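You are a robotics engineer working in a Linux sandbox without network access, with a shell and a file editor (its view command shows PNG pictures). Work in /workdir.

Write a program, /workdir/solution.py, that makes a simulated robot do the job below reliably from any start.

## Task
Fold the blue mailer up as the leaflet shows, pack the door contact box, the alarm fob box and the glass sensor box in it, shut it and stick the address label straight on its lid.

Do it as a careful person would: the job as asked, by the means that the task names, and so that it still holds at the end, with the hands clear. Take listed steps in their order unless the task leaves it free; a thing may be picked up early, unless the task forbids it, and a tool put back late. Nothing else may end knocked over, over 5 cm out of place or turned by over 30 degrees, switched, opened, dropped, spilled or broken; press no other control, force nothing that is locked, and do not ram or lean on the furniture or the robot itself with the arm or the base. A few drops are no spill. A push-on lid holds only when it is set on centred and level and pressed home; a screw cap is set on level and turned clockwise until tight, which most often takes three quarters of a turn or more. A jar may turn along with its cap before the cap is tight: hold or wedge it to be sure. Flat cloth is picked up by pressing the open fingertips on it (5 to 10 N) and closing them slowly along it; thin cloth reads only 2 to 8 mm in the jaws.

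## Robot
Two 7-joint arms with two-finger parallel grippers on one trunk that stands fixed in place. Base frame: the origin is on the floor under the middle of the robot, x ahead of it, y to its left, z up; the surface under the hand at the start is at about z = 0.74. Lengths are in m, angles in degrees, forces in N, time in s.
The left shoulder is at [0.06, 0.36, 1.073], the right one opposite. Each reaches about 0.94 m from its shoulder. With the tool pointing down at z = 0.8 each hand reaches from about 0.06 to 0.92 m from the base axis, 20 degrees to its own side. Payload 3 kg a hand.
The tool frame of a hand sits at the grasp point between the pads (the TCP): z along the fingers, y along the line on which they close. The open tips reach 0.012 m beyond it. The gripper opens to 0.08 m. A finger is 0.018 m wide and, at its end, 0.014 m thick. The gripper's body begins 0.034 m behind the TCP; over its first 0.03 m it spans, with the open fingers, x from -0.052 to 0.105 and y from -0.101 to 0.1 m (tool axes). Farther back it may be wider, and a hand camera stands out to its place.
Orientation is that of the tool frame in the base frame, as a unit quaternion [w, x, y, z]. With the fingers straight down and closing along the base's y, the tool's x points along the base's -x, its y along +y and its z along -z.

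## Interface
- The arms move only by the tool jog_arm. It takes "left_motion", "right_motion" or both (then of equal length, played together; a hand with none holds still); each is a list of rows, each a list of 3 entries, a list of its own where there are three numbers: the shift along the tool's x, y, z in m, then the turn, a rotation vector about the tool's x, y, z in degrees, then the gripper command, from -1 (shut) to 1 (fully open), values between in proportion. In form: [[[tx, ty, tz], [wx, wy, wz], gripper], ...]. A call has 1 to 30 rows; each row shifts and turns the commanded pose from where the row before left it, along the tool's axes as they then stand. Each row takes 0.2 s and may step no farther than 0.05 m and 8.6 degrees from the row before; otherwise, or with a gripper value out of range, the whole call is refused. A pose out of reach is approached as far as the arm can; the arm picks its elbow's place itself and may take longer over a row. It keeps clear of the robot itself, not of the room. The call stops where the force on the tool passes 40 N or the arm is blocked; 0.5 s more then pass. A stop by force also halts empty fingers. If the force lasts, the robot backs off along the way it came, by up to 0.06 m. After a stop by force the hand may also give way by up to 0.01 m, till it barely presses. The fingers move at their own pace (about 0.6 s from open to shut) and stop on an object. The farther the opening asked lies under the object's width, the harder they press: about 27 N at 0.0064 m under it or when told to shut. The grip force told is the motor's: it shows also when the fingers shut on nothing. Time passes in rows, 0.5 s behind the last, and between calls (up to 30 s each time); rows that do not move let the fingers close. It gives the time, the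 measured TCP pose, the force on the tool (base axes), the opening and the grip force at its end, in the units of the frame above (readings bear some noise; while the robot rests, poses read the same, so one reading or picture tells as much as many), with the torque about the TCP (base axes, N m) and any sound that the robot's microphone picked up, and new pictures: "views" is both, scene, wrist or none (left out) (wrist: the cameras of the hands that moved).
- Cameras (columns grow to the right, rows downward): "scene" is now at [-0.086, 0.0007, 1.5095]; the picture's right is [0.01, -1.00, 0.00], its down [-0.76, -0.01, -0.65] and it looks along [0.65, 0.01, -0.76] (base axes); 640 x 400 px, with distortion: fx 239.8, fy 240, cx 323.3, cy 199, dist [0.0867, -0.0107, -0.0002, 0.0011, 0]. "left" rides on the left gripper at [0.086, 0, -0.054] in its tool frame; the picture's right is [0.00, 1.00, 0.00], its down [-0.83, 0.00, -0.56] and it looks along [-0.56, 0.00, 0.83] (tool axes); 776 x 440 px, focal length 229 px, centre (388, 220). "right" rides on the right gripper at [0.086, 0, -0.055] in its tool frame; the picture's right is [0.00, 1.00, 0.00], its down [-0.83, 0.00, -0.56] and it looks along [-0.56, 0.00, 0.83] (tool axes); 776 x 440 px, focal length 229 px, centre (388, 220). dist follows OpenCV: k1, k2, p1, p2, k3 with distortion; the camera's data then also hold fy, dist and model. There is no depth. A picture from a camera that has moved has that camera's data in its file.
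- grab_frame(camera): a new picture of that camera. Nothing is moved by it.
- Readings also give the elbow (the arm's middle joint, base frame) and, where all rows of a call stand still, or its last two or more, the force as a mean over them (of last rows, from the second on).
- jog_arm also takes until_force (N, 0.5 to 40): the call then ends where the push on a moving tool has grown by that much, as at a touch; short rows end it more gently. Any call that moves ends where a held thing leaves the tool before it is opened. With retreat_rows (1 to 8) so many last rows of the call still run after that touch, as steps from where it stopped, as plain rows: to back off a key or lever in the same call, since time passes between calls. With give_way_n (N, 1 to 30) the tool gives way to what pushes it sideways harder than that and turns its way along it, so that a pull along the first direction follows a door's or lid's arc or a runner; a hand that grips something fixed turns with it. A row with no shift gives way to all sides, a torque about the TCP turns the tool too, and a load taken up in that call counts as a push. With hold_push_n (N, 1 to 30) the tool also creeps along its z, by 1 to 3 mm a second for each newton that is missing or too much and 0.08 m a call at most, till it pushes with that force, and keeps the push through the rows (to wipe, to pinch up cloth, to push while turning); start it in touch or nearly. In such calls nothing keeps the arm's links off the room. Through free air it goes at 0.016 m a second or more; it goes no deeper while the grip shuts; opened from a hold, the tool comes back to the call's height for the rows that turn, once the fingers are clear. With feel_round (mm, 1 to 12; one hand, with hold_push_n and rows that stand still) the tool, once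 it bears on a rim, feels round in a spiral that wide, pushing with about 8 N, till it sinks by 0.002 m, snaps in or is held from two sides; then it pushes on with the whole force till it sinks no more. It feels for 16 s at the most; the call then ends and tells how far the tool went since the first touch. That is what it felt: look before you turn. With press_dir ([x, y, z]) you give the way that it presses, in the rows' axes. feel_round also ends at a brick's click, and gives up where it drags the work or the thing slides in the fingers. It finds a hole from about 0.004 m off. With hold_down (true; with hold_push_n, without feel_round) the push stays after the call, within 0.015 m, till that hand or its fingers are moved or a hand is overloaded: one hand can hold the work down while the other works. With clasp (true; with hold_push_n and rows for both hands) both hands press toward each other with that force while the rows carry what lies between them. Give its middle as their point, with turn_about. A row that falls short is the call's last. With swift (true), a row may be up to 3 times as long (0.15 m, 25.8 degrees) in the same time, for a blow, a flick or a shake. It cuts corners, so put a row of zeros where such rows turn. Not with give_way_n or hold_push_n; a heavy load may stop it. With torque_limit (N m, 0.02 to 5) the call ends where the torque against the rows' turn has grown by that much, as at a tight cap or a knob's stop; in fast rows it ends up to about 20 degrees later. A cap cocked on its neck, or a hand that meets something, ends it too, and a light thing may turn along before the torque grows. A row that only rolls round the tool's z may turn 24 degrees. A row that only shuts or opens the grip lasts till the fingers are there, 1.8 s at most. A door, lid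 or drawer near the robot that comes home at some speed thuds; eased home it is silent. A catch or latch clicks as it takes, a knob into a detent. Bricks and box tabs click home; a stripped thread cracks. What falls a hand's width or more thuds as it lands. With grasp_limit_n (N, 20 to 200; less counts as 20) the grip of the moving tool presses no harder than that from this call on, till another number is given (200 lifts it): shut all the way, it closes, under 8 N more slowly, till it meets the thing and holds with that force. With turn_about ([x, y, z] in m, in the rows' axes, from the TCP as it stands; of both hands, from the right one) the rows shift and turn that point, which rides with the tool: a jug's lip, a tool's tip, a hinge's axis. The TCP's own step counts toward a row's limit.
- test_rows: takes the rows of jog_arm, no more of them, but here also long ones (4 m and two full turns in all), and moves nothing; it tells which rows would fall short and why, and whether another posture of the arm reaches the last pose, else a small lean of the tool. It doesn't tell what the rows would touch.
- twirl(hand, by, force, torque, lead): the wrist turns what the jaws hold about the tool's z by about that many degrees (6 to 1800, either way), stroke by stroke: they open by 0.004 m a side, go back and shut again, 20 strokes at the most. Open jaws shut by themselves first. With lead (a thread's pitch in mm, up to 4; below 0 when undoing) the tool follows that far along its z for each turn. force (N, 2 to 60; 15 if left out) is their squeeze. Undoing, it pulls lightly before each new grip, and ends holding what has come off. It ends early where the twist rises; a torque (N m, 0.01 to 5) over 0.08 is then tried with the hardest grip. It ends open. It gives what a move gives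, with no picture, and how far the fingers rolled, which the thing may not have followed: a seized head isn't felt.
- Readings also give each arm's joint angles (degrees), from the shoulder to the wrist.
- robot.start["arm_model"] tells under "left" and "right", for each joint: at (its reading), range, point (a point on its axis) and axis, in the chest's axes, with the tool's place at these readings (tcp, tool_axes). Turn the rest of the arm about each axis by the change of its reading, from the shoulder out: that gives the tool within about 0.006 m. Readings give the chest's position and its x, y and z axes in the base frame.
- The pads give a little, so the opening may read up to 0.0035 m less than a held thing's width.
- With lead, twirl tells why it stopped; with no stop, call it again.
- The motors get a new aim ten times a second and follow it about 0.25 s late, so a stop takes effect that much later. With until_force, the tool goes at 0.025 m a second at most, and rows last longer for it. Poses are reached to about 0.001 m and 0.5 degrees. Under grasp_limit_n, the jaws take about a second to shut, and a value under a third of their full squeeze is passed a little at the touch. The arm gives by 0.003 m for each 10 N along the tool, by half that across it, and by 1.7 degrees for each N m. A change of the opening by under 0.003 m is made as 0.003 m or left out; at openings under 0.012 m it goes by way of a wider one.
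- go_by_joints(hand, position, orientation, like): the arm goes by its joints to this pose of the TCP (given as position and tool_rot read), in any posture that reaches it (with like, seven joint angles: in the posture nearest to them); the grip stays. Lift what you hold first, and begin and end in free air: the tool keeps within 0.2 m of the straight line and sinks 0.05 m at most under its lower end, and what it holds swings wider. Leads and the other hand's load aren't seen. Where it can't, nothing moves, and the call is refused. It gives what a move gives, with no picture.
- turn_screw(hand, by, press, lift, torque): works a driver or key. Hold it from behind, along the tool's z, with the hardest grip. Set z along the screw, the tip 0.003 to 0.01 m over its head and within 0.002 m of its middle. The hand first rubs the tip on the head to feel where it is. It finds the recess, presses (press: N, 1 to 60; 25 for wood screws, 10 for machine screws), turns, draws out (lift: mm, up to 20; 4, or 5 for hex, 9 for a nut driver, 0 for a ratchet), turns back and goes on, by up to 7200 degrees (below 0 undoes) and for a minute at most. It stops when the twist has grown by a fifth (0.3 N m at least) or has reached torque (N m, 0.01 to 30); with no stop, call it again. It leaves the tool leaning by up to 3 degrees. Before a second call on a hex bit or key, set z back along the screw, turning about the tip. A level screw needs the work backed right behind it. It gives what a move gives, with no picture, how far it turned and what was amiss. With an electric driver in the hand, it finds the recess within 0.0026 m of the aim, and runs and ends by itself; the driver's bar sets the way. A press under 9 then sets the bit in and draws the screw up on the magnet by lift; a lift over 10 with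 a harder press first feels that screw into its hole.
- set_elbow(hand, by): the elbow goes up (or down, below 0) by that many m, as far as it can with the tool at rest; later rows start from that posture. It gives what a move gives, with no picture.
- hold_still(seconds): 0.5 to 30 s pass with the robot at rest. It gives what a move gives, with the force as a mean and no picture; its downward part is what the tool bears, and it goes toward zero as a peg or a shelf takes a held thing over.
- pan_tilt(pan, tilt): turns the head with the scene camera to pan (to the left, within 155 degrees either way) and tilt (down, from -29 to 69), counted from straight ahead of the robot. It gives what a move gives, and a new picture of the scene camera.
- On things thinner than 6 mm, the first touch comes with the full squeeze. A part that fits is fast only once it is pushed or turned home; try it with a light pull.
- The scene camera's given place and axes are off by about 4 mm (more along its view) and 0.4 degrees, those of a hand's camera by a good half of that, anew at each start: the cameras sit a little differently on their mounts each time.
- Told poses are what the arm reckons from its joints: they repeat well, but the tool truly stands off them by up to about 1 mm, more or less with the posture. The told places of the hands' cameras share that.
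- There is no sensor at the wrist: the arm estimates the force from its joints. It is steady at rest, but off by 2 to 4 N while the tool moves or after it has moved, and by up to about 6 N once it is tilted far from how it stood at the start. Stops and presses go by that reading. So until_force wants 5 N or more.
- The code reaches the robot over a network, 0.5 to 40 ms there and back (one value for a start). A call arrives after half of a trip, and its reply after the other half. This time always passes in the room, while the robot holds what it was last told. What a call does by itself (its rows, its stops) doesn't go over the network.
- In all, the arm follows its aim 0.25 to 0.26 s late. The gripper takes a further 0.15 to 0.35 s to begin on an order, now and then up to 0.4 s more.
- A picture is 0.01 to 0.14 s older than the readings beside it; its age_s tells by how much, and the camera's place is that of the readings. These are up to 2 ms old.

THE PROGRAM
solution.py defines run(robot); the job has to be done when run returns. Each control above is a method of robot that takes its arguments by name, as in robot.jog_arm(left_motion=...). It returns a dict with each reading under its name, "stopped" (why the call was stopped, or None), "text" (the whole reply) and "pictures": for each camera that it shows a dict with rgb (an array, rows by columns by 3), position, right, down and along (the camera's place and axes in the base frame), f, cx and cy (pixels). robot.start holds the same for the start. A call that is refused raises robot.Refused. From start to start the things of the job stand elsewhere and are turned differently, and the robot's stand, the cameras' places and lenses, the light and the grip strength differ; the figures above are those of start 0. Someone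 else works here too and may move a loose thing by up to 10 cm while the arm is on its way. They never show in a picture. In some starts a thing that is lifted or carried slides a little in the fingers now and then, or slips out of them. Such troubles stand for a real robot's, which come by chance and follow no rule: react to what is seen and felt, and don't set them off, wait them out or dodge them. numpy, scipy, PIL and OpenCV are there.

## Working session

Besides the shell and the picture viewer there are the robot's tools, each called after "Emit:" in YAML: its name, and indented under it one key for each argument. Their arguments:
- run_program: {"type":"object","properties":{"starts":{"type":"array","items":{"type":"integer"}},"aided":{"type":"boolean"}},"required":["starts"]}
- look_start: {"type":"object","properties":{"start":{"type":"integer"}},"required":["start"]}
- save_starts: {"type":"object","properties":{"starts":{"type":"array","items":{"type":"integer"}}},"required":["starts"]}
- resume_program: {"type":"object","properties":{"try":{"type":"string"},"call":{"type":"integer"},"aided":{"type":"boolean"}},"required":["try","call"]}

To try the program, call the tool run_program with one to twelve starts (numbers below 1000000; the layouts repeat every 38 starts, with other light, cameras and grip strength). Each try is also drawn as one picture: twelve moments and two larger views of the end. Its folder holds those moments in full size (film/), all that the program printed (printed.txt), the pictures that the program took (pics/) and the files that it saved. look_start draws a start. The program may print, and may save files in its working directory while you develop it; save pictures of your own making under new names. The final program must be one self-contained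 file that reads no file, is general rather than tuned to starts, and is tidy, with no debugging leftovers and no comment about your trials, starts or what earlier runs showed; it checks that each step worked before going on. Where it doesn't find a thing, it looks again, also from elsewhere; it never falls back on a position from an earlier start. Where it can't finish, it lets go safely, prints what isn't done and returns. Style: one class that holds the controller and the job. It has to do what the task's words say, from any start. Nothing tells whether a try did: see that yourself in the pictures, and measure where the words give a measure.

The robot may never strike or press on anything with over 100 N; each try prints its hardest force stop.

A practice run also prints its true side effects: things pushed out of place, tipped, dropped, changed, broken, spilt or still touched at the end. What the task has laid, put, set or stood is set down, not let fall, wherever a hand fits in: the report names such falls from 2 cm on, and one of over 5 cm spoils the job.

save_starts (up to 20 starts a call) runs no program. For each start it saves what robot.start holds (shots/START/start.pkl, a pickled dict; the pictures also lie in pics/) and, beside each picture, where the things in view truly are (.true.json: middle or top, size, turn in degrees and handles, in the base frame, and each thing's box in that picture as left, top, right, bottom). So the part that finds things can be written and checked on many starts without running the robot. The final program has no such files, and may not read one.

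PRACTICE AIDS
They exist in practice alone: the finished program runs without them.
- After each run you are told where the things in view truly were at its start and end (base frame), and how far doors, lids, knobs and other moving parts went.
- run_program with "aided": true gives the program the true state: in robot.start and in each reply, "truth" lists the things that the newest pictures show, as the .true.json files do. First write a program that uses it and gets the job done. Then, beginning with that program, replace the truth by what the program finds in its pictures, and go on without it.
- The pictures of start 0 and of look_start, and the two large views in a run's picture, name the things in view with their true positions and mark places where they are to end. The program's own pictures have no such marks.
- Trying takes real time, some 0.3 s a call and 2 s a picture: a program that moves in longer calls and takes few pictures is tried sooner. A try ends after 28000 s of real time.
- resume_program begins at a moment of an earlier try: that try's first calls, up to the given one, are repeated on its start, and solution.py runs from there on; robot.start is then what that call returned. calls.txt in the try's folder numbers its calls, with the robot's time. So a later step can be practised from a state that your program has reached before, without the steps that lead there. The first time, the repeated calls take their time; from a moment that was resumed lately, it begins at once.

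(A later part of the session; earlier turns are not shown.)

```bash
cd /workdir && cat sol.py && cat aid.py && cat solution.py
```

```text
"""Folds a roll-end mailer, packs three boxes into it, shuts it and labels it.

Lengths are in mm, angles in degrees. Moves are written in the mailer's frame: the origin on the
table under the middle of its base, X to the right, Y toward the lid, Z up. Most steps can be
mirrored: the "near" hand is the one on the +X side, the "far" hand the other one.
"""
import cv2
import numpy as np
from scipy.spatial.transform import Rotation

HANDS = ("left", "right")
TABLE = 740.0
TCP, TIP = (0, 0, 0), (0, 0, 12)


def vec(*values):
    return np.array(values, float)


def turn(axis, angle):
    return Rotation.from_rotvec(vec(*axis) * angle, degrees=True).as_matrix()


def rx(angle):
    return turn((1, 0, 0), angle)


def ry(angle):
    return turn((0, 1, 0), angle)


def rz(angle):
    return turn((0, 0, 1), angle)


def cos(angle):
    return np.cos(np.radians(angle))


def sin(angle):
    return np.sin(np.radians(angle))


def sweep(start, end, step):
    """The values after start up to end, at most step apart."""
    return np.linspace(start, end, int(np.ceil(abs(end - start) / step)) + 1)[1:]


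# Fingers down. ACROSS closes along X with the camera in front, ALONG closes along Y with the camera at +X.
ACROSS = np.array([[0.0, -1, 0], [-1, 0, 0], [0, 0, -1]])
ALONG = rz(90) @ ACROSS


def mirrored(outline):
    return [(-x, y) for x, y in outline[::-1]]


def blank_panels():
    """name: (parent, point on the crease, axis of the crease, outline), all on the flat blank."""
    def whole(half):
        return half + mirrored(half)

    panels = {
        "base": (None, None, None, whole([(93.2, -59), (93.2, 59)])),
        "front": ("base", (0, -59), (-1, 0), whole([(4, -119), (9, -123), (11, -129), (90, -129), (90, -59)])),
        "back": ("base", (0, 59), (1, 0), whole([(90, 59), (90, 130)])),
        "lid": ("back", (0, 130), (1, 0), whole([(82.5, 130), (82.5, 244.6)])),
        "flap": ("lid", (0, 244.6), (1, 0), whole([(77.5, 244.6), (77.5, 292), (75, 301), (68, 308), (58, 310.5)])),
    }
    ear = [(90, 62), (141, 62.5), (145, 66), (145, 112), (120, 126), (90, 128)]
    wing = [(82, 134), (95, 136), (108, 142), (120, 151), (132, 164), (144.5, 182), (144.5, 217), (82, 239)]
    for side, sign in (("+", 1), ("-", -1)):
        for name, parent, x, outline in (
                ("outer", "base", 93.2, [(93.2, -60), (164.3, -60), (164.3, 60), (93.2, 60)]),
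                ("top", "outer" + side, 164.3, [(164.3, -56), (171.1, -56), (171.1, 56), (164.3, 56)]),
                ("inner", "top" + side, 171.1, [(171.1, -56), (241, -53), (241, 53), (171.1, 56)]),
                ("front ear", "front", 89.9, [(x, -y) for x, y in ear[::-1]]),
                ("back ear", "back", 89.9, ear),
                ("wing", "lid", 82, wing)):
            panels[name + side] = (parent, (sign * x, 0), (0, -sign), outline if sign > 0 else mirrored(outline))
    return panels


PANELS = blank_panels()


def folded(angles, name):
    """Rotation and shift that carry a point of a panel from the flat blank to the folded mailer."""
    parent, point, axis, _ = PANELS[name]
    if parent is None:
        return np.eye(3), np.zeros(3)
    rot, shift = folded(angles, parent)
    hinge, pivot = turn((*axis, 0), angles.get(name, 0)), vec(*point, 1.5)
    return rot @ hinge, rot @ (pivot - hinge @ pivot) + shift


def on_panel(angles, name, x, y, z=0):
    """Where a point of the flat blank goes; z = 0 is the outside of the card, z = 3 its inside."""
    rot, shift = folded(angles, name)
    return rot @ vec(x, y, z) + shift


class Trouble(Exception):
    """A step did not work."""


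class Packer:
    def __init__(self, robot):
        self.robot = robot
        self.now = dict(robot.start)
        self.aim = {hand: self.pose(hand) for hand in HANDS}
        self.gap = {hand: self.now[hand + "_width"] * 1000 for hand in HANDS}
        self.origin, self.yaw = vec(500, 0, TABLE), -90.0
        self.side = 1

    # ------------------------------------------------------------------ controller

    def call(self, control, **arguments):
        reply = getattr(self.robot, control)(**arguments)
        self.now.update(reply)
        return reply

    def pose(self, hand):
        w, x, y, z = self.now[hand + "_tool_rot"]
        return vec(*self.now[hand + "_position"]) * 1000, Rotation.from_quat([x, y, z, w]).as_matrix()

    @property
    def near(self):
        return "right" if self.side > 0 else "left"

    @property
    def far(self):
        return "left" if self.side > 0 else "right"

    @property
    def axes(self):
        return rz(self.yaw) * (self.side, 1, 1)

    def at(self, point, rot, gap=None, part=TIP):
        """The waypoint that puts a part of the hand (tool frame) on a point (mailer frame)."""
        rot = self.axes @ rot
        return self.origin + self.axes @ vec(*point) - rot @ vec(*part), rot * (1, self.side, 1), gap

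    def by(self, hand, *shift, gap=None):
        return self.aim[hand][0] + self.axes @ vec(*shift), self.aim[hand][1], gap

    def where(self, hand, part=TIP):
        position, rot = self.pose(hand)
        return self.axes.T @ (position + rot @ (vec(*part) * (1, self.side, 1)) - self.origin)

    def force(self, hand):
        return self.axes.T @ vec(*self.now[hand + "_contact_force"])

    def path(self, ways, step):
        """Row-sized steps through the waypoints of one or both hands, slowing down before each waypoint."""
        last = {hand: (*self.aim[hand], self.gap[hand]) for hand in ways}
        steps = {hand: [] for hand in ways}
        for index in range(max(map(len, ways.values()))):
            legs, fast, slow = {}, 1.0, 1.0
            for hand, way in ways.items():
                (p0, r0, g0), (p1, r1, g1) = last[hand], way[min(index, len(way) - 1)]
                twist = Rotation.from_matrix(r0.T @ r1).as_rotvec(degrees=True)
                last[hand] = (p1, r1, g0 if g1 is None else g1)
                legs[hand] = (p0, r0, g0, twist)
                length, angle = np.linalg.norm(p1 - p0), np.linalg.norm(twist)
                fast, slow = max(fast, length / step, angle / 8), max(slow, length / 5, angle / 4)
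            rest = [0.0]
            while rest[-1] < 1 - 1e-6:
                rest.append(rest[-1] + min(1 / fast, max(1 / slow, 0.7 * rest[-1])))
            for hand, (p0, r0, g0, twist) in legs.items():
                p1, _, g1 = last[hand]
                for share in 1 - vec(*rest[-2::-1]) / rest[-1]:
                    steps[hand].append((p0 + (p1 - p0) * share, r0 @ turn(twist, share), g0 + (g1 - g0) * share))
        return steps

    def rows(self, hand, steps):
        """The rows of jog_arm for these steps; the hand's aim becomes the last of them."""
        rows = []
        for position, rot, gap in steps:
            p0, r0 = self.aim[hand]
            rows.append([(r0.T @ (position - p0) / 1000).tolist(),
                         Rotation.from_matrix(r0.T @ rot).as_rotvec(degrees=True).tolist(),
                         float(np.clip(gap / 40 - 1, -1, 1))])
            self.aim[hand], self.gap[hand] = (position, rot), gap
        return rows

    def move(self, near=None, far=None, step=40.0, **options):
        """Moves through waypoints (position, rotation, gap). True if until_force ended the move."""
        ways = {hand: way if isinstance(way, list) else [way]
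                for hand, way in ((self.near, near), (self.far, far)) if way is not None}
        steps = self.path(ways, step)
        for first in range(0, len(next(iter(steps.values()))), 30):
            motions = {hand + "_motion": self.rows(hand, steps[hand][first:first + 30]) for hand in ways}
            reply = self.call("jog_arm", **motions, **options)
            short = any(np.linalg.norm(self.pose(hand)[0] - self.aim[hand][0]) > 14 for hand in ways)
            if reply["stopped"] or short:
                self.aim.update({hand: self.pose(hand) for hand in ways})
                if "as much as was asked" in (reply["stopped"] or ""):
                    return True
                raise Trouble(reply["stopped"] or "a hand fell short of its aim")
        return False

    def go(self, hand, way, **options):
        return self.move(**{"near" if hand == self.near else "far": way}, **options)

    def push(self, hand, newton, direction, shifts, **options):
        """Keeps a push along a direction while the hand makes these shifts."""
        position, rot = self.aim[hand]
        steps = [(position + self.axes @ shift, rot, self.gap[hand]) for shift in np.cumsum(shifts, axis=0)]
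        direction = rot.T @ self.axes @ vec(*direction)
        reply = self.call("jog_arm", **{hand + "_motion": self.rows(hand, steps)}, hold_push_n=newton,
                          press_dir=(direction / np.linalg.norm(direction)).tolist(), **options)
        self.aim[hand] = self.pose(hand)
        if reply["stopped"]:
            raise Trouble(reply["stopped"])

    def pin(self, hand, newton):
        """Presses down and stays so. A leaning hand gives most along its fingers, so it creeps half that way."""
        fingers = self.axes.T @ self.aim[hand][1][:, 2]
        self.push(hand, newton, fingers + (0, 0, -1), np.zeros((6, 3)), hold_down=True)

    def leave(self, hand, *shift):
        """Backs off into free air, where the measured pose is the commanded one again."""
        self.go(hand, self.by(hand, *shift))
        self.aim[hand] = self.pose(hand)

    def grip(self, hand, gap):
        self.go(hand, [self.by(hand, 0, 0, 0, gap=gap)] * 3)

    def wait(self, seconds):
        self.call("hold_still", seconds=seconds)

    def note(self, text=""):
        pass

    # ------------------------------------------------------------------ folding

    def peel(self, edge, inward, rot, radius, gap=0):
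        """Lifts a flat panel by the friction of a finger's back on its edge."""
        hand, edge, inward = self.near, vec(*edge, 0), vec(*inward, 0)
        toe = (0, (14 + gap / 2) * np.sign(rot[:, 1] @ inward), 12)
        self.move([self.at(edge - 5 * inward + (0, 0, z), rot, gap, toe) for z in (40, 4)])
        self.move(self.by(hand, 0, 0, -9), step=0.5, until_force=5)
        self.note("table")
        self.move([self.by(hand, *(inward + (0, 0, 0.5))), self.by(hand, *(12 * inward + (0, 0, 0.5)))], step=1, until_force=6)
        self.note("edge")
        arc = [1.5 * (inward * sin(a) + (0, 0, cos(a))) for a in np.arange(0, 52, np.degrees(1.5 / radius))]
        self.push(hand, 11, inward, [vec(0, 0, 0)] * 5 + arc[:25])
        self.push(hand, 9, inward, arc[25:])
        self.note("peel")

    def raise_front(self):
        lean_back, x = rx(-35) @ ACROSS, 55

        def behind(angle):
            reach = np.interp(angle, [50, 135], [56, 48])
            lean = np.interp(angle, [15, 50, 130, 160], [20, 32, 32, 25])
            return self.at(on_panel({"front": angle}, "front", x, -59 - reach), rx(lean) @ ACROSS, 0, (-9, 0, 12))

        self.move(self.at((x + 60, -150, 150), ALONG, 0), self.at((-130, 30, 170), lean_back, 0))
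        self.move(self.at((x, -150, 40), ALONG), [self.at((-45, 18, 100), lean_back), self.at((-45, 18, 14), lean_back)])
        self.move(far=self.at((-45, 18, 8), lean_back), step=1.5)
        self.pin(self.far, 25)
        self.peel((x, -129), (0, 1), ALONG, 70)
        self.leave(self.near, 0, -35, 0)
        self.move([self.at((x, -160, 50), rx(20) @ ACROSS), self.at((x, -145, 14), rx(20) @ ACROSS, 0, (-9, 0, 12)),
                   behind(14)])
        self.note()
        self.move([behind(a) for a in sweep(14, 60, 4)])
        self.note()
        self.move([behind(a) for a in sweep(60, 140, 4)])
        self.note()
        for a in (144, 148, 152, 156):
            self.move(behind(a), step=2)
            self.note(str(a))
        self.wait(3)
        self.note("over")
        self.move([behind(a) for a in sweep(156, 70, 6)] + [self.at((x + 40, -130, 110), ACROSS)])
        self.leave(self.far, 0, 20, 30)
        self.move(far=[self.at((-80, 40, 130), ACROSS), self.at((-200, 40, 170), ACROSS)])
        self.note("front")

    def carry(self, x, y, yaw):
        """Takes the mailer by its front wall and puts it down at another place."""
        wall = on_panel(self.angles, "front", 40, -59 - 54, 1.5)
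        self.move([self.at(wall + (0, 0, 60), ALONG, 40, TCP), self.at(wall, ALONG, 40, TCP)])
        self.grip(self.near, 0)
        self.move(self.by(self.near, 0, 0, 2))
        self.origin, self.yaw = vec(x, y, TABLE), yaw
        self.move([self.at(wall + (0, 0, 2), ALONG, 0, TCP), self.at(wall, ALONG, 0, TCP)], step=12)
        self.grip(self.near, 40)
        self.move(self.by(self.near, 0, 0, 70))
        self.note("carry")

    def wing_grip(self, angles, gap=0):
        """The near hand on its wing, the fingers slanting 20 degrees toward the back wall."""
        rot = folded(angles, "wing+")[0] @ rz(20) @ ry(90) @ ACROSS
        return self.at(on_panel(angles, "wing+", 132, 211, 1.5), rot, gap, TCP)

    def pin_side(self):
        """The far hand pins the end of its side wall, which lies flat."""
        rot = ry(12) @ rz(-90) @ ACROSS
        self.move(far=[self.at((-225, 0, 130), rot, 50), self.at((-225, 0, 10), rot)])
        self.move(far=self.at((-225, 0, 5), rot), step=1.5)
        self.pin(self.far, 20)

    def take_wing(self):
        holding, y = ry(-15) @ rz(-90) @ ACROSS, 199
        self.move(self.at((170, y, 120), ACROSS, 0), self.at((-120, y, 120), holding, 0))
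        self.move(self.at((165, y, 40), ACROSS), self.at((-62, y, 11), holding))
        self.move(far=self.at((-62, y, 5), holding), step=1.5)
        self.pin(self.far, 25)
        self.peel((144.5, y), (-1, 0), ACROSS, 62)
        self.leave(self.near, 35, 0, 0)
        rot, pad = ry(-60) @ rz(20) @ ry(90) @ ACROSS, (0, -40, 12)
        under = [self.at(on_panel({"wing+": a}, "wing+", 82 + r, 207), rot, 80, pad)
                 for a, r in zip(np.linspace(17, 60, 12), np.linspace(54, 39, 12))]
        self.move([self.at((165, 207, 40), rot, 80, pad), self.at((152, 207, 14), rot, 80, pad)] + under)
        self.note("under")
        self.move(self.wing_grip({"wing+": 60}, 12), step=5)
        self.grip(self.near, 0)
        self.note("pinch")
        self.leave(self.far, 0, 0, 30)
        self.move(far=self.by(self.far, -30, 0, 90))

    def raise_back(self):
        def forth(angle):
            return self.wing_grip({"back": angle, "lid": np.interp(angle, [90, 150], [0, -48]),
                                   "wing+": np.interp(angle, [0, 30, 90, 150], [60, 48, 5, -25])})

        def home(angle):
            return self.wing_grip({"back": angle, "lid": np.interp(angle, [88, 150], [-18, -48]),
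                                   "wing+": np.interp(angle, [88, 110], [-8, -25])})

        self.pin_side()
        for a, b in ((0, 15), (15, 30), (30, 60), (60, 100), (100, 135), (135, 147), (147, 152), (152, 157)):
            self.move([forth(a) for a in sweep(a, b, 2.5)])
            self.note(str(b))
        self.wait(3)
        self.note("over")
        self.move([home(a) for a in sweep(157, 88, 3)])
        self.grip(self.near, 40)
        position, rot = self.aim[self.near]
        self.move((position - 60 * rot[:, 2], rot, 40))
        self.note("back")

    def ear_finger(self, wall, angle):
        """The near hand with one finger against the outside of an ear."""
        if wall == "front":
            rot = ry(np.interp(angle, [75, 130], [22, 0])) @ ACROSS
            y, gap, tip, half = -59 - np.interp(angle, [75, 130], [14, 30]), 0, (0, 0, 12), (9, 14, 0)
            upright = np.interp(angle, [60, 100, 160], [92, 86, 76])
        else:
            swing = np.interp(angle, [12, 95], [1, 0])
            rot = ry(39 * swing) @ rx(12 - 12 * swing) @ rz(90 * swing) @ ACROSS
            y, gap, tip, half = 59 + 38, 80, (0, -47, 12), (9, 7, 0)
            upright = np.interp(angle, [100, 160], [82, 68])
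        angles = {wall: upright, wall + " ear+": angle}
        outward = -folded(angles, wall + " ear+")[0][:, 2]
        reach = np.interp(angle, [0, 90], [46, 42])
        return self.at(on_panel(angles, wall + " ear+", 90 + reach, y, -np.abs(outward @ rot) @ half), rot, gap, tip)

    def fold_ear(self, wall, last=165):
        start = self.angles[wall + " ear+"] - 18
        position, rot, gap = self.ear_finger(wall, start)
        self.move([(position - depth * rot[:, 2], rot, gap) for depth in (70, 0)])
        self.note("behind")
        for a, b in ((start, 30), (30, 60), (60, 90), (90, 130), (130, last)):
            self.move([self.ear_finger(wall, a) for a in sweep(a, b, 6)])
            self.note(str(b))
        self.wait(2)
        self.note("over")
        self.move([self.ear_finger(wall, a) for a in sweep(last, 90, 8)])
        self.move([self.by(self.near, 12, -5, 0), self.by(self.near, 12, -20, 60)])
        self.note("ear")

    def upright(self, wall):
        """Stands a wall up again by pressing on the top edge of its ear."""
        def finger(angle, above=0):
            y = -126 if wall == "front" else 126
            return self.at(on_panel({wall: angle, wall + " ear+": 92}, wall + " ear+", 124, y, 1.5) + (0, 0, above),
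                           rx(0 if wall == "front" else 15) @ ACROSS, 0)

        self.move([finger(68, 25), finger(68, 3)])
        self.move([finger(a, -1) for a in sweep(68, 92, 2)], until_force=6)
        self.note("upright")
        self.leave(self.near, 0, 0, 25)
        self.note("off")

    def roll_side(self):
        def toe(x, z, lean, gap=0):
            return self.at((x, 0, z), ry(lean) @ ACROSS, gap, (0, gap / 2 + 14, 12))

        def straddle(outer, reach, lean, gap):
            return self.at(on_panel({"outer+": outer}, "outer+", 93.2 + reach, 0), ry(lean) @ ACROSS, gap, (0, -gap / 2, 12))

        self.peel((241, 0), (-1, 0), ACROSS, 75)
        x, _, z = self.where(self.near, (0, 14, 12))
        self.move(toe(x, z - 1, 26), step=3)
        for k in [(182, 56, 26), (165, 50, 24), (171, 22, 17)]:
            self.move(toe(*k), step=4); self.note(str(k))
        for a, b in ((15, 30), (30, 45), (45, 60), (60, 72)):
            self.move([toe(93.2 + 80 * cos(c), 1.5 + 80 * sin(c), 17) for c in sweep(a, b, 3)]); self.note(str(b))
        self.move(toe(110, 84, 35, 45), step=4); self.note("open")
        for k in [(60, 57, 48, 58), (75, 54, 42, 62), (90, 50, 30, 62), (90, 46, 22, 56), (90, 42, 15, 48), (90, 34, 5, 32), (90, 31, 0, 18)]:
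            self.move(straddle(*k), step=4); self.note(str(k))
        self.move([self.at((89.8, 0, 32), ACROSS, 0)] * 4)
        self.note("pinch")
        self.grip(self.near, 30)
        self.move(self.by(self.near, 0, 0, 70))
        self.note("free")
import sys,pickle,os,traceback
from sol import *
import model
np.set_printoptions(suppress=True)
NAMES={'front wall':'front','back wall':'back','lid':'lid','tuck flap':'flap'}; SH={'front':'F','back':'B','lid':'L','flap':'T'}
for w,s,S in (('right','+','R'),('left','-','L')):
    for n,k,c in (('outer wall','outer','o'),('wall top','top','t'),('inner wall','inner','i'),('front ear','front ear','f'),('back ear','back ear','b'),('lid wing','wing','w')):
        NAMES[w+' '+n]=k+s; SH[k+s]=S+c
class Aid(Packer):
    quiet=False; only=''
    def __init__(s,robot):
        super().__init__(robot); s.T={}; s.n=0; s.angles={}; s.keep(robot.start); s.said=''
    def keep(s,r):
        s.seen=set()
        for t in r.get('truth') or []: s.T[t['name']]=t; s.seen.add(t['name'])
    def call(s,c,**k):
        r=super().call(c,**k); s.n+=1; s.keep(r)
        for l in r.get('text','').split('\n'):
            if 'sound' in l or 'heard' in l or 'reach' in l or 'short' in l: print('   >>',s.n,l[:150])
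        return r
    def true_angles(s): return {NAMES[n[12:]]:t['now'] for n,t in s.T.items() if n[12:] in NAMES}
    def see(s,grab=True):
        if grab: s.call('grab_frame',camera='scene')
        m=s.T['blue mailer']; s.origin=vec(m['centre'][0]*1000,m['centre'][1]*1000,TABLE); s.yaw=m['yaw']
        a=s.true_angles(); sw={'+':'-','-':'+'}
        s.angles={(k[:-1]+sw[k[-1]] if s.side<0 and k[-1] in sw else k):v for k,v in a.items()}
    def note(s,text='',clear=False):
        if s.quiet and not text: return
        a=s.true_angles(); m=s.T['blue mailer']
        if s.only: a={k:v for k,v in a.items() if SH[k] in s.only.split()}
        o=f"{text} c{s.n} ["+' '.join('%s%.0f%s'%(SH[k],a[k],'' if 'blue mailer '+n in s.seen else '?') for n,k in NAMES.items() if k in a and abs(a[k])>=1.5)+']'
        o+=f" M{np.round(s.axes.T@(vec(*m['centre'])*1000-s.origin)).astype(int)}{m['yaw']-s.yaw:+.0f}/{m['tilt']}"+('' if 'blue mailer' in s.seen else '?')
        for h in (s.near,s.far):
            t=f" {h[0]}{np.round(s.where(h),1)} f{np.round(s.force(h)).astype(int)} w{s.now[h+'_width']*1000:.0f}"
            key=t.split(' f')[0]
            if h==s.near or key!=s.said: o+=t
            if h==s.far: s.said=key
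        print(' '.join(o.split()).replace('[ ','[').replace('. ',' ').replace('.]',']').replace(' ]',']'))
        if clear: s.clr()
    def clr(s,lim=4):
        m=s.T['blue mailer']; o=vec(m['centre'][0]*1000,m['centre'][1]*1000,TABLE); M=rz(m['yaw'])
        print('   ~',model.clear({h[0]:(M.T@(s.pose(h)[0]-o),M.T@s.pose(h)[1],s.now[h+'_width']*1000) for h in HANDS},{SH[k]:v for k,v in s.true_angles().items()},lim),s.q())
    def q(s): return ' '.join(h[0]+str(np.round(s.now[h+'_joint angles']).astype(int).tolist()).replace(' ','') for h in HANDS)
    def save(s,tag):
        pickle.dump({k:v for k,v in s.__dict__.items() if k not in ('robot','now','only','quiet')},open(f'/workdir/state/{tag}.pkl','wb')); print(f'== saved {tag} at call {s.n}')
    def load(s,tag): s.__dict__.update(pickle.load(open(f'/workdir/state/{tag}.pkl','rb')))
def main(f):
    def run(robot):
        b=Aid(robot)
        try: f(b)
        except Trouble as e:
            print('TROUBLE',e,[l.lineno for l in traceback.extract_tb(e.__traceback__)]); b.note('at',True)
            for c in HANDS: b.call('grab_frame',camera=c)
    return run
import sys; sys.path.insert(0,'/workdir')
from aid import *
@main
def run(b):
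    b.load('up1'); b.only='F B Lo Lt Li Lf Lb'
    b.roll_side(); b.see(); b.note('end',True); b.save('side1')
```

```bash
cd /workdir && ls && cat model.py && cat t2.py && cat lay.py && cat mont.py && cat geo.py && cat ortho.py
```

```text
__pycache__
aid.py
arm.py
dev.py
geo.py
lay.py
lib.py
m0.png
m1.png
meas.py
model.py
mont.py
ortho.py
pics
runs
shots
sol.py
solution.py
stages.py
start0
state
summ.py
t1.py
t2.py
t3.py
t4.py
from lib import *
def sym(h): return h+[(-x,y) for x,y in h[::-1]]
def mir(p): return [(-x,y) for x,y in p[::-1]]
EAR=[(90,62),(141,62.5),(145,66),(145,112),(120,126),(90,128)]
RIGHT={'o':[(93.2,-60),(164.3,-60),(164.3,60),(93.2,60)],'t':[(164.3,-56),(171.1,-56),(171.1,56),(164.3,56)],
 'i':[(171.1,-56),(241,-53),(241,53),(171.1,56)],'b':EAR,'f':[(x,-y) for x,y in EAR[::-1]],
 'w':[(82,134),(95,136),(108,142),(120,151),(132,164),(144.5,182),(144.5,217),(82,239)]}
PAN={'0':(None,None,None,sym([(93.2,-59),(93.2,59)])),
 'F':('0',(0,-59),(-1,0),sym([(0,-118),(7.5,-121),(11,-129),(90,-129),(90,-59)])[:-1]),
 'B':('0',(0,59),(1,0),sym([(90,59),(90,130)])),
 'L':('B',(0,130),(1,0),sym([(82.5,130),(82.5,245)])),
 'T':('L',(0,244.6),(1,0),sym([(77.5,244.6),(77.5,292),(75,301),(68,308),(58,310.5)]))}
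for S,s in (('R',1),('L',-1)):
    for k,par,x in (('o','0',93.2),('t',S+'o',164.3),('i',S+'t',171.1),('f','F',89.9),('b','B',89.9),('w','L',82)):
        PAN[S+k]=(par,(s*x,0),(0,-s),RIGHT[k] if s>0 else mir(RIGHT[k]))
def frames(ang):
    """flat (x,y,z) -> folded, mm"""
    T={'0':(np.eye(3),np.zeros(3))}
    for k,(par,piv,ax,_) in PAN.items():
        if par is None: continue
        R=Rot.from_rotvec(V(*ax,0)*ang.get(k,0),degrees=True).as_matrix(); c=V(*piv,1.5)
        Rp,tp=T[par]; T[k]=(Rp@R,Rp@(c-R@c)+tp)
    return T
def on(ang,k,x,y,z=0):
    R,t=frames(ang)[k]; return R@V(x,y,z)+t
def _fill(poly,st=3):
    P=np.array(poly,np.float32); lo,hi=P.min(0),P.max(0)
    G=[(x,y) for x in np.arange(lo[0],hi[0],st) for y in np.arange(lo[1],hi[1],st) if cv2.pointPolygonTest(P,(float(x),float(y)),False)>0]
    for a,b in zip(P,np.roll(P,-1,0)):
        G+=list(np.linspace(a,b,int(np.linalg.norm(b-a)/2)+2))
    return np.c_[np.array(G),np.full(len(G),1.5)]
FILL={k:_fill(v[3]) for k,v in PAN.items()}
def parts(w):
    h=w/2; c,s=np.cos(np.radians(34)),np.sin(np.radians(34))
    P={'body':((0,0,-66),(28,101,31),np.eye(3)),'rear':((-42,0,-68),(14,21,18),np.eye(3)),'cam':((95,0,-68),(21,21,12),ry(-34)),
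       'arm':((55,0,-86),(32,10,5),ry(-20)),'wrist':((0,0,-180),(46,46,75),np.eye(3))}
    for n,g in (('+',1),('-',-1)):
        P['tip'+n]=((0,g*(h+7),2.5),(9,7,9.5),np.eye(3)); P['fin'+n]=((0,g*(h+15),-16),(10,4,11),rx(g*30)); P['root'+n]=((0,g*(h+17),-30),(10.5,8,6),np.eye(3))
    return P
def _surf(c,e,R):
    G=np.stack(np.meshgrid(*[np.linspace(-1,1,max(2,int(x/3))) for x in e]),-1).reshape(-1,3)
    G=G[np.abs(G).max(1)>.999]*e; return G@R.T+c
def dist(pts,c,e,R):
    q=np.abs((pts-c)@R)-e
    return (np.linalg.norm(np.maximum(q,0),axis=1)+np.minimum(q.max(1),0)).min()
def boxes(tcp,R,w): return {n:(tcp+R@V(*c),V(*e),R@Q) for n,(c,e,Q) in parts(w).items()}
def clear(hands,ang,lim=5,skip=()):
    """hands: {name:(tcp mm,R,w mm)} in the mailer frame"""
    T=frames(ang); out=[]; B={h:boxes(*v) for h,v in hands.items()}
    for h,bx in B.items():
        for n,b in bx.items():
            z=b[0][2]-np.abs(b[2][2])@b[1]
            if z<lim: out.append(f'{h}.{n}/tab {z:.0f}')
            for k in PAN:
                d=dist(FILL[k]@T[k][0].T+T[k][1],*b)-1.5
                if d<lim: out.append(f'{h}.{n}/{k} {d:.0f}')
    if len(B)==2:
        a,b=B.values(); best=min((dist(_surf(*x),*y),n,m) for n,x in a.items() for m,y in b.items())
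        if best[0]<40: out.append('HANDS %.0f %s/%s'%best)
    return ', '.join(o for o in out if not any(k in o for k in skip))
import sol,model,numpy as np,itertools
from sol import *
base={'F':86,'B':82,'L':-17,'Rf':-12,'Rb':-15,'Rw':-4}
def dists(tcp,R,ang,w=0,pan=None):
    T=model.frames(ang); B=model.boxes(tcp,R,w); D={}
    for k in pan or model.PAN:
        P=model.FILL[k]@T[k][0].T+T[k][1]
        for n,b in B.items(): D[n,k]=model.dist(P,*b)-1.5
    for n,b in B.items(): D[n,'tab']=b[0][2]-np.abs(b[2][2])@b[1]
    return D
def place(k,ang,r,z,R):
    Rp,t=model.frames(ang)[k]; sg=1 if k[1]=='b' else -1
    p=Rp@vec(90+r,sg*(59+z),0)+t; n=-Rp[:,2]
    h=25
    for i in range(6):
        tcp=p+n*h-R@vec(0,0,12); D=dists(tcp,R,ang,pan=[k]); d=min(v for (a,b),v in D.items() if b==k and a[:3] in('tip','fin','roo'))
        h-=d*.9
    return h,tcp
if __name__=='__main__':
  for th in (-15,10,40,90,130,160):
    res=[]
    for psi,lam,r,z in itertools.product((0,30,50,70,90),(15,25,35,42),(42,),(30,42)):
        ang=dict(base,Rb=th); R=rz(psi)@rx(lam)@ACROSS
        h,tcp=place('Rb',ang,r,z,R); D=dists(tcp,R,ang,pan=['B','L','Rw','Rb','F','Ro'])
        D={k:v for k,v in D.items() if not(k[1]=='Rb' and k[0][:3] in('tip','fin','roo'))}
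        m=min(D,key=D.get); res.append((round(D[m]),psi,lam,z,round(h),m))
    res.sort(reverse=True); print(th); [print('  ',x) for x in res[:7]]
import json,glob,numpy as np,cv2,model
from lib import *
from geo import *
def things(s):
    T={}
    for f in glob.glob(f'shots/{s}/pics/*.true.json'):
        for t in json.load(open(f))['things']: T[t['name']]=t
    return T
def rect(c,sz,yaw): return np.array([(V(a*sz[0]/2,b*sz[1]/2,0)@rz(yaw).T)[:2]+c[:2] for a,b in((1,1),(1,-1),(-1,-1),(-1,1))])
if __name__=='__main__':
  S=200;tiles=[]
  for s in range(38):
    T=things(s); c=load(f'shots/{s}/pics/000_scene')
    xs,ys=np.meshgrid(np.arange(1.1,.1,-1/S),np.arange(.65,-.65,-1/S),indexing='ij')
    uv=proj(c,np.c_[xs.ravel(),ys.ravel(),np.full(xs.size,.74)]).reshape(*xs.shape,2).astype(np.float32)
    im=cv2.remap(c['rgb'],uv[...,0],uv[...,1],cv2.INTER_LINEAR)
    px=lambda P:np.int32(np.c_[(.65-P[:,1])*S,(1.1-P[:,0])*S])
    m=T['blue mailer']
    l=T.get('address label')
    if l: cv2.polylines(im,[px(rect(V(*l['centre'])+rz(l['yaw'])@V(0,.038,0),(.12,.118),l['yaw']))],True,(255,0,0))
    cv2.putText(im,f"{s} {m['yaw']:.0f}",(2,12),0,.45,(255,255,0),1)
    tiles.append(im)
  tiles+=[tiles[0]*0]*2
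  Image.fromarray(np.vstack([np.hstack(tiles[i:i+8]) for i in range(0,40,8)])).save('m1.png')
import sys,glob,numpy as np
from PIL import Image,ImageDraw
# usage: mont.py run cols scale pattern...   (pattern like 002_right or *right)
run,cols,sc=sys.argv[1],int(sys.argv[2]),float(sys.argv[3])
d=sorted(glob.glob(f'runs/{run}*'))[-1]
fs=[]
for p in sys.argv[4:]:
    sl=None
    if '@' in p: p,sl=p.split('@')
    g=sorted(glob.glob(f'{d}/pics/{p}.png'))
    if sl: g=eval(f'g[{sl}]')
    fs+=g
W,H=int(776*sc),int(440*sc)
o=Image.new('RGB',(W*cols,H*((len(fs)+cols-1)//cols)))
for i,f in enumerate(fs):
    im=Image.open(f).convert('RGB')
    if 'scene' not in f: im=im.rotate(180)
    else: im=im.crop((180,80,480,250))
    im=im.resize((W,H),Image.LANCZOS); ImageDraw.Draw(im).text((3,3),f.split('/')[-1][:-4],fill=(255,255,0))
    o.paste(im,(W*(i%cols),H*(i//cols)))
o.save('m0.png'); print(d,len(fs))
import numpy as np, json, cv2
from PIL import Image
def load(p):
    c=json.load(open(p+'.json')); c['rgb']=np.array(Image.open(p+'.png').convert('RGB')); return c
def ray(c,uv):
    uv=np.atleast_2d(np.array(uv,float))
    K=np.array([[c['f'],0,c['cx']],[0,c.get('fy',c['f']),c['cy']],[0,0,1]])
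    n=cv2.undistortPoints(uv.reshape(-1,1,2),K,np.array(c.get('dist',[0]*5),float)).reshape(-1,2)
    return n[:,:1]*np.array(c['right'])+n[:,1:]*np.array(c['down'])+np.array(c['along'])
def hit(c,uv,z):
    d=ray(c,uv); p=np.array(c['position']); return p+d*((z-p[2])/d[:,2:])
def proj(c,P):
    P=np.atleast_2d(P)-np.array(c['position'])
    R=np.array([c['right'],c['down'],c['along']]); q=P@R.T
    x=q[:,0]/q[:,2]; y=q[:,1]/q[:,2]
    k1,k2,p1,p2,k3=c.get('dist',[0]*5); r=x*x+y*y; s=1+k1*r+k2*r*r+k3*r**3
    xd=x*s+2*p1*x*y+p2*(r+2*x*x); yd=y*s+p1*(r+2*y*y)+2*p2*x*y
    return np.stack([c['f']*xd+c['cx'],c.get('fy',c['f'])*yd+c['cy']],1)
def tri(cs,uvs):
    A=np.zeros((3,3));b=np.zeros(3)
    for c,uv in zip(cs,uvs):
        d=ray(c,uv)[0];d/=np.linalg.norm(d);M=np.eye(3)-np.outer(d,d);A+=M;b+=M@np.array(c['position'])
    return np.linalg.solve(A,b)
from geo import *
def ortho(c,o,ex,ey,xr,yr,res):
    xs=np.arange(xr[0],xr[1],res); ys=np.arange(yr[0],yr[1],res)
    X,Y=np.meshgrid(xs,ys)
    P=np.array(o)+X[...,None]*np.array(ex)+Y[...,None]*np.array(ey)
    uv=proj(c,P.reshape(-1,3)).reshape(*X.shape,2).astype(np.float32)
    return cv2.remap(c['rgb'],uv[...,0],uv[...,1],cv2.INTER_CUBIC)
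def grid(im,xr,yr,res,st=0.02,sx=1,sy=1):
    im=im.copy()
    for x in np.arange(np.ceil(xr[0]/st)*st,xr[1],st):
        i=int(round((x-xr[0])/res)); im[::4,i:i+1]=(255,0,0); cv2.putText(im,'%d'%round(sx*x*1000),(i+1,10),0,.35,(255,255,0))
    for y in np.arange(np.ceil(yr[0]/st)*st,yr[1],st):
        i=int(round((y-yr[0])/res)); im[i:i+1,::4]=(255,0,0); cv2.putText(im,'%d'%round(sy*y*1000),(0,i-1),0,.35,(255,255,0))
    return im
```

```bash
cd /workdir && ls runs | tail -3 && ls runs/040*/ runs/040*/film runs/040*/pics && cat runs/040*/printed.txt && tail -25 runs/040*/calls.txt | cut -c1-250
```

```text
038_start37
039_start37
040_start37
runs/040_start37/:
calls.txt
film
film.png
pics
printed.txt
solution.py

runs/040_start37/film:
00_239s.png
01_239s.png
02_239s.png
03_254s.png
04_254s.png
05_268s.png
06_268s.png
07_283s.png
08_283s.png
09_290s.png
10_290s.png
11_290s.png

runs/040_start37/pics:
128_scene.json
128_scene.png
156_scene.json
156_scene.png
table c96 [F86? B81? Lf94? Lb88] M[0 0 2]+0/0 l[259.1 -1.1 0.1] f[0 -1 0] w0
edge c97 [F86? B81? Lf94 Lb88] M[0 0 2]+0/0 l[253.2 -0.4 0.8] f[2 0 1] w0 r[-223 -3.6 4.7] f[1 -1 22] w50
peel c99 [F86? B81? Lt14 Li46 Lf94 Lb88] M[-2 0 2]+0/0 l[216.9 0.1 61.4] f[4 -1 1] w0 r[-224.8 -3.8 4.7] f[-2 0 20] w50
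(182, 56, 26) c101 [F86? B81? Lo3 Lt13 Li60 Lf94 Lb88] M[-2 0 2]+0/0 l[194 -0.4 49.2] f[3 -1 -1] w0 r[-224.7 -3.8 4.7] f[-2 -1 20] w50
(165, 50, 24) c102 [F86? B81? Lt11 Li85 Lf94 Lb88] M[-2 0 2]+0/0 l[177.8 -0.8 43.9] f[3 3 0] w0
(171, 22, 17) c103 [F86? B81? Lt4 Li86 Lf94 Lb88] M[-2 0 2]+0/0 l[183.7 -0.3 18.4] f[1 1 5] w0
30 c104 [F86? B81? Lo12 Lt9 Li82 Lf94 Lb88] M[-2 -1 2]+1/0 l[176.3 -0.6 36] f[4 0 0] w0
45 c105 [F86? B81? Lo27 Lt10 Li83 Lf94 Lb88] M[-2 -1 2]+1/0 l[163.4 -0.6 52.7] f[3 -1 -1] w0
60 c106 [F86? B81? Lo43 Lt10 Li83 Lf94 Lb88] M[-2 -1 2]+1/0 l[146.5 -0.6 66.4] f[5 0 -1] w0
72 c107 [F86? B81? Lo55 Lt10 Li84 Lf94 Lb88] M[-2 -1 2]+1/0 l[130.6 -0.5 73.5] f[2 0 1] w0
open c108 [F86? B81? Lo63 Lt8 Li74 Lf94 Lb88] M[-2 -1 1]+1/0 l[139.6 -1.1 63.2] f[1 -2 2] w45
(60, 57, 48, 58) c109 [F86? B81? Lo84 Lt4 Li54 Lf94 Lb88] M[-2 -1 2]+1/0 l[103.2 -1.2 70.8] f[0 1 -2] w58
(75, 54, 42, 62) c110 [F86 B81? Lo90 Lt5 Li60 Lf94 Lb90] M[-2 -1 2]+1/0 l[85 -0.9 73.5] f[2 1 -1] w61
(90, 50, 30, 62) c111 [F86 B81 Lo89 Lt8 Li82 Lf94 Lb89] M[-2 -1 2]+1/0 l[67.8 -0.8 66] f[0 1 0] w61
(90, 46, 22, 56) c112 [F86 B81 Lo90 Lt10 Li96 Lf94 Lb90] M[-2 -1 2]+1/0 l[68.7 -0.9 56.7] f[1 -1 0] w56
(90, 42, 15, 48) c113 [F86 B81 Lo89 Lt10 Li114 Lf94 Lb89] M[-2 -1 2]+1/0 l[71.9 -0.9 48.4] f[1 2 0] w46
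(90, 34, 5, 32) c114 [F86 B81 Lo90 Lt14 Li133 Lf92 Lb90] M[-2 -1 2]+1/0 l[77.8 -0.8 36.3] f[-1 2 0] w32 r[-224.6 -3.8 4.7] f[-2 -1 20] w50
(90, 31, 0, 18) c115 [F86 B81 Lo90 Lt41 Li126 Lf90 Lb90] M[-1 -1 2]+1/0 l[84.5 -0.2 33] f[-3 0 4] w17 r[-224.4 -3.8 4.7] f[-1 0 20] w50
pinch c116 [F86 B82 Lo90 Lt57 Li122 Lf90 Lb90] M[-1 0 2]+0/0 l[88.9 -0.2 31.5] f[-4 0 2] w9
free c118 [F86 B82 Lo90 Lt49 Li124 Lf90 Lb90] M[-2 -1 44]+1/11 l[85.6 -1.7 98.5] f[-11 0 -8] w32 r[-220.7 -3.9 4.6] f[5 -1 18] w50
end c119 [F86 B82 Lo90 Lt50 Li124 Lf90 Lb90] M[0 0 44]+0/11 l[87.6 0.8 98.5] f[-11 0 -8] w32 r[-218.6 -6.7 4.6] f[5 -1 18] w50
   ~ r.tip+/tab 3, r.tip+/Ri 4, r.tip-/tab 3, r.tip-/Ri 4 l[77,20,-44,137,27,31,11] r[40,27,-15,139,-9,20,-55]
== saved side1 at call 119
95 241.6 s jog_arm
96 244.3 s jog_arm
97 247.1 s jog_arm
98 253.7 s jog_arm
99 258.4 s jog_arm
100 260.0 s jog_arm
101 261.7 s jog_arm
102 263.2 s jog_arm
103 265.2 s jog_arm
104 266.7 s jog_arm
105 268.2 s jog_arm
106 269.8 s jog_arm
107 271.1 s jog_arm
108 272.7 s jog_arm
109 275.0 s jog_arm
110 276.6 s jog_arm
111 279.0 s jog_arm
112 280.2 s jog_arm
113 281.6 s jog_arm
114 283.5 s jog_arm
115 284.4 s jog_arm
116 286.2 s jog_arm
117 287.8 s jog_arm
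118 289.5 s jog_arm
119 289.6 s grab_frame
```

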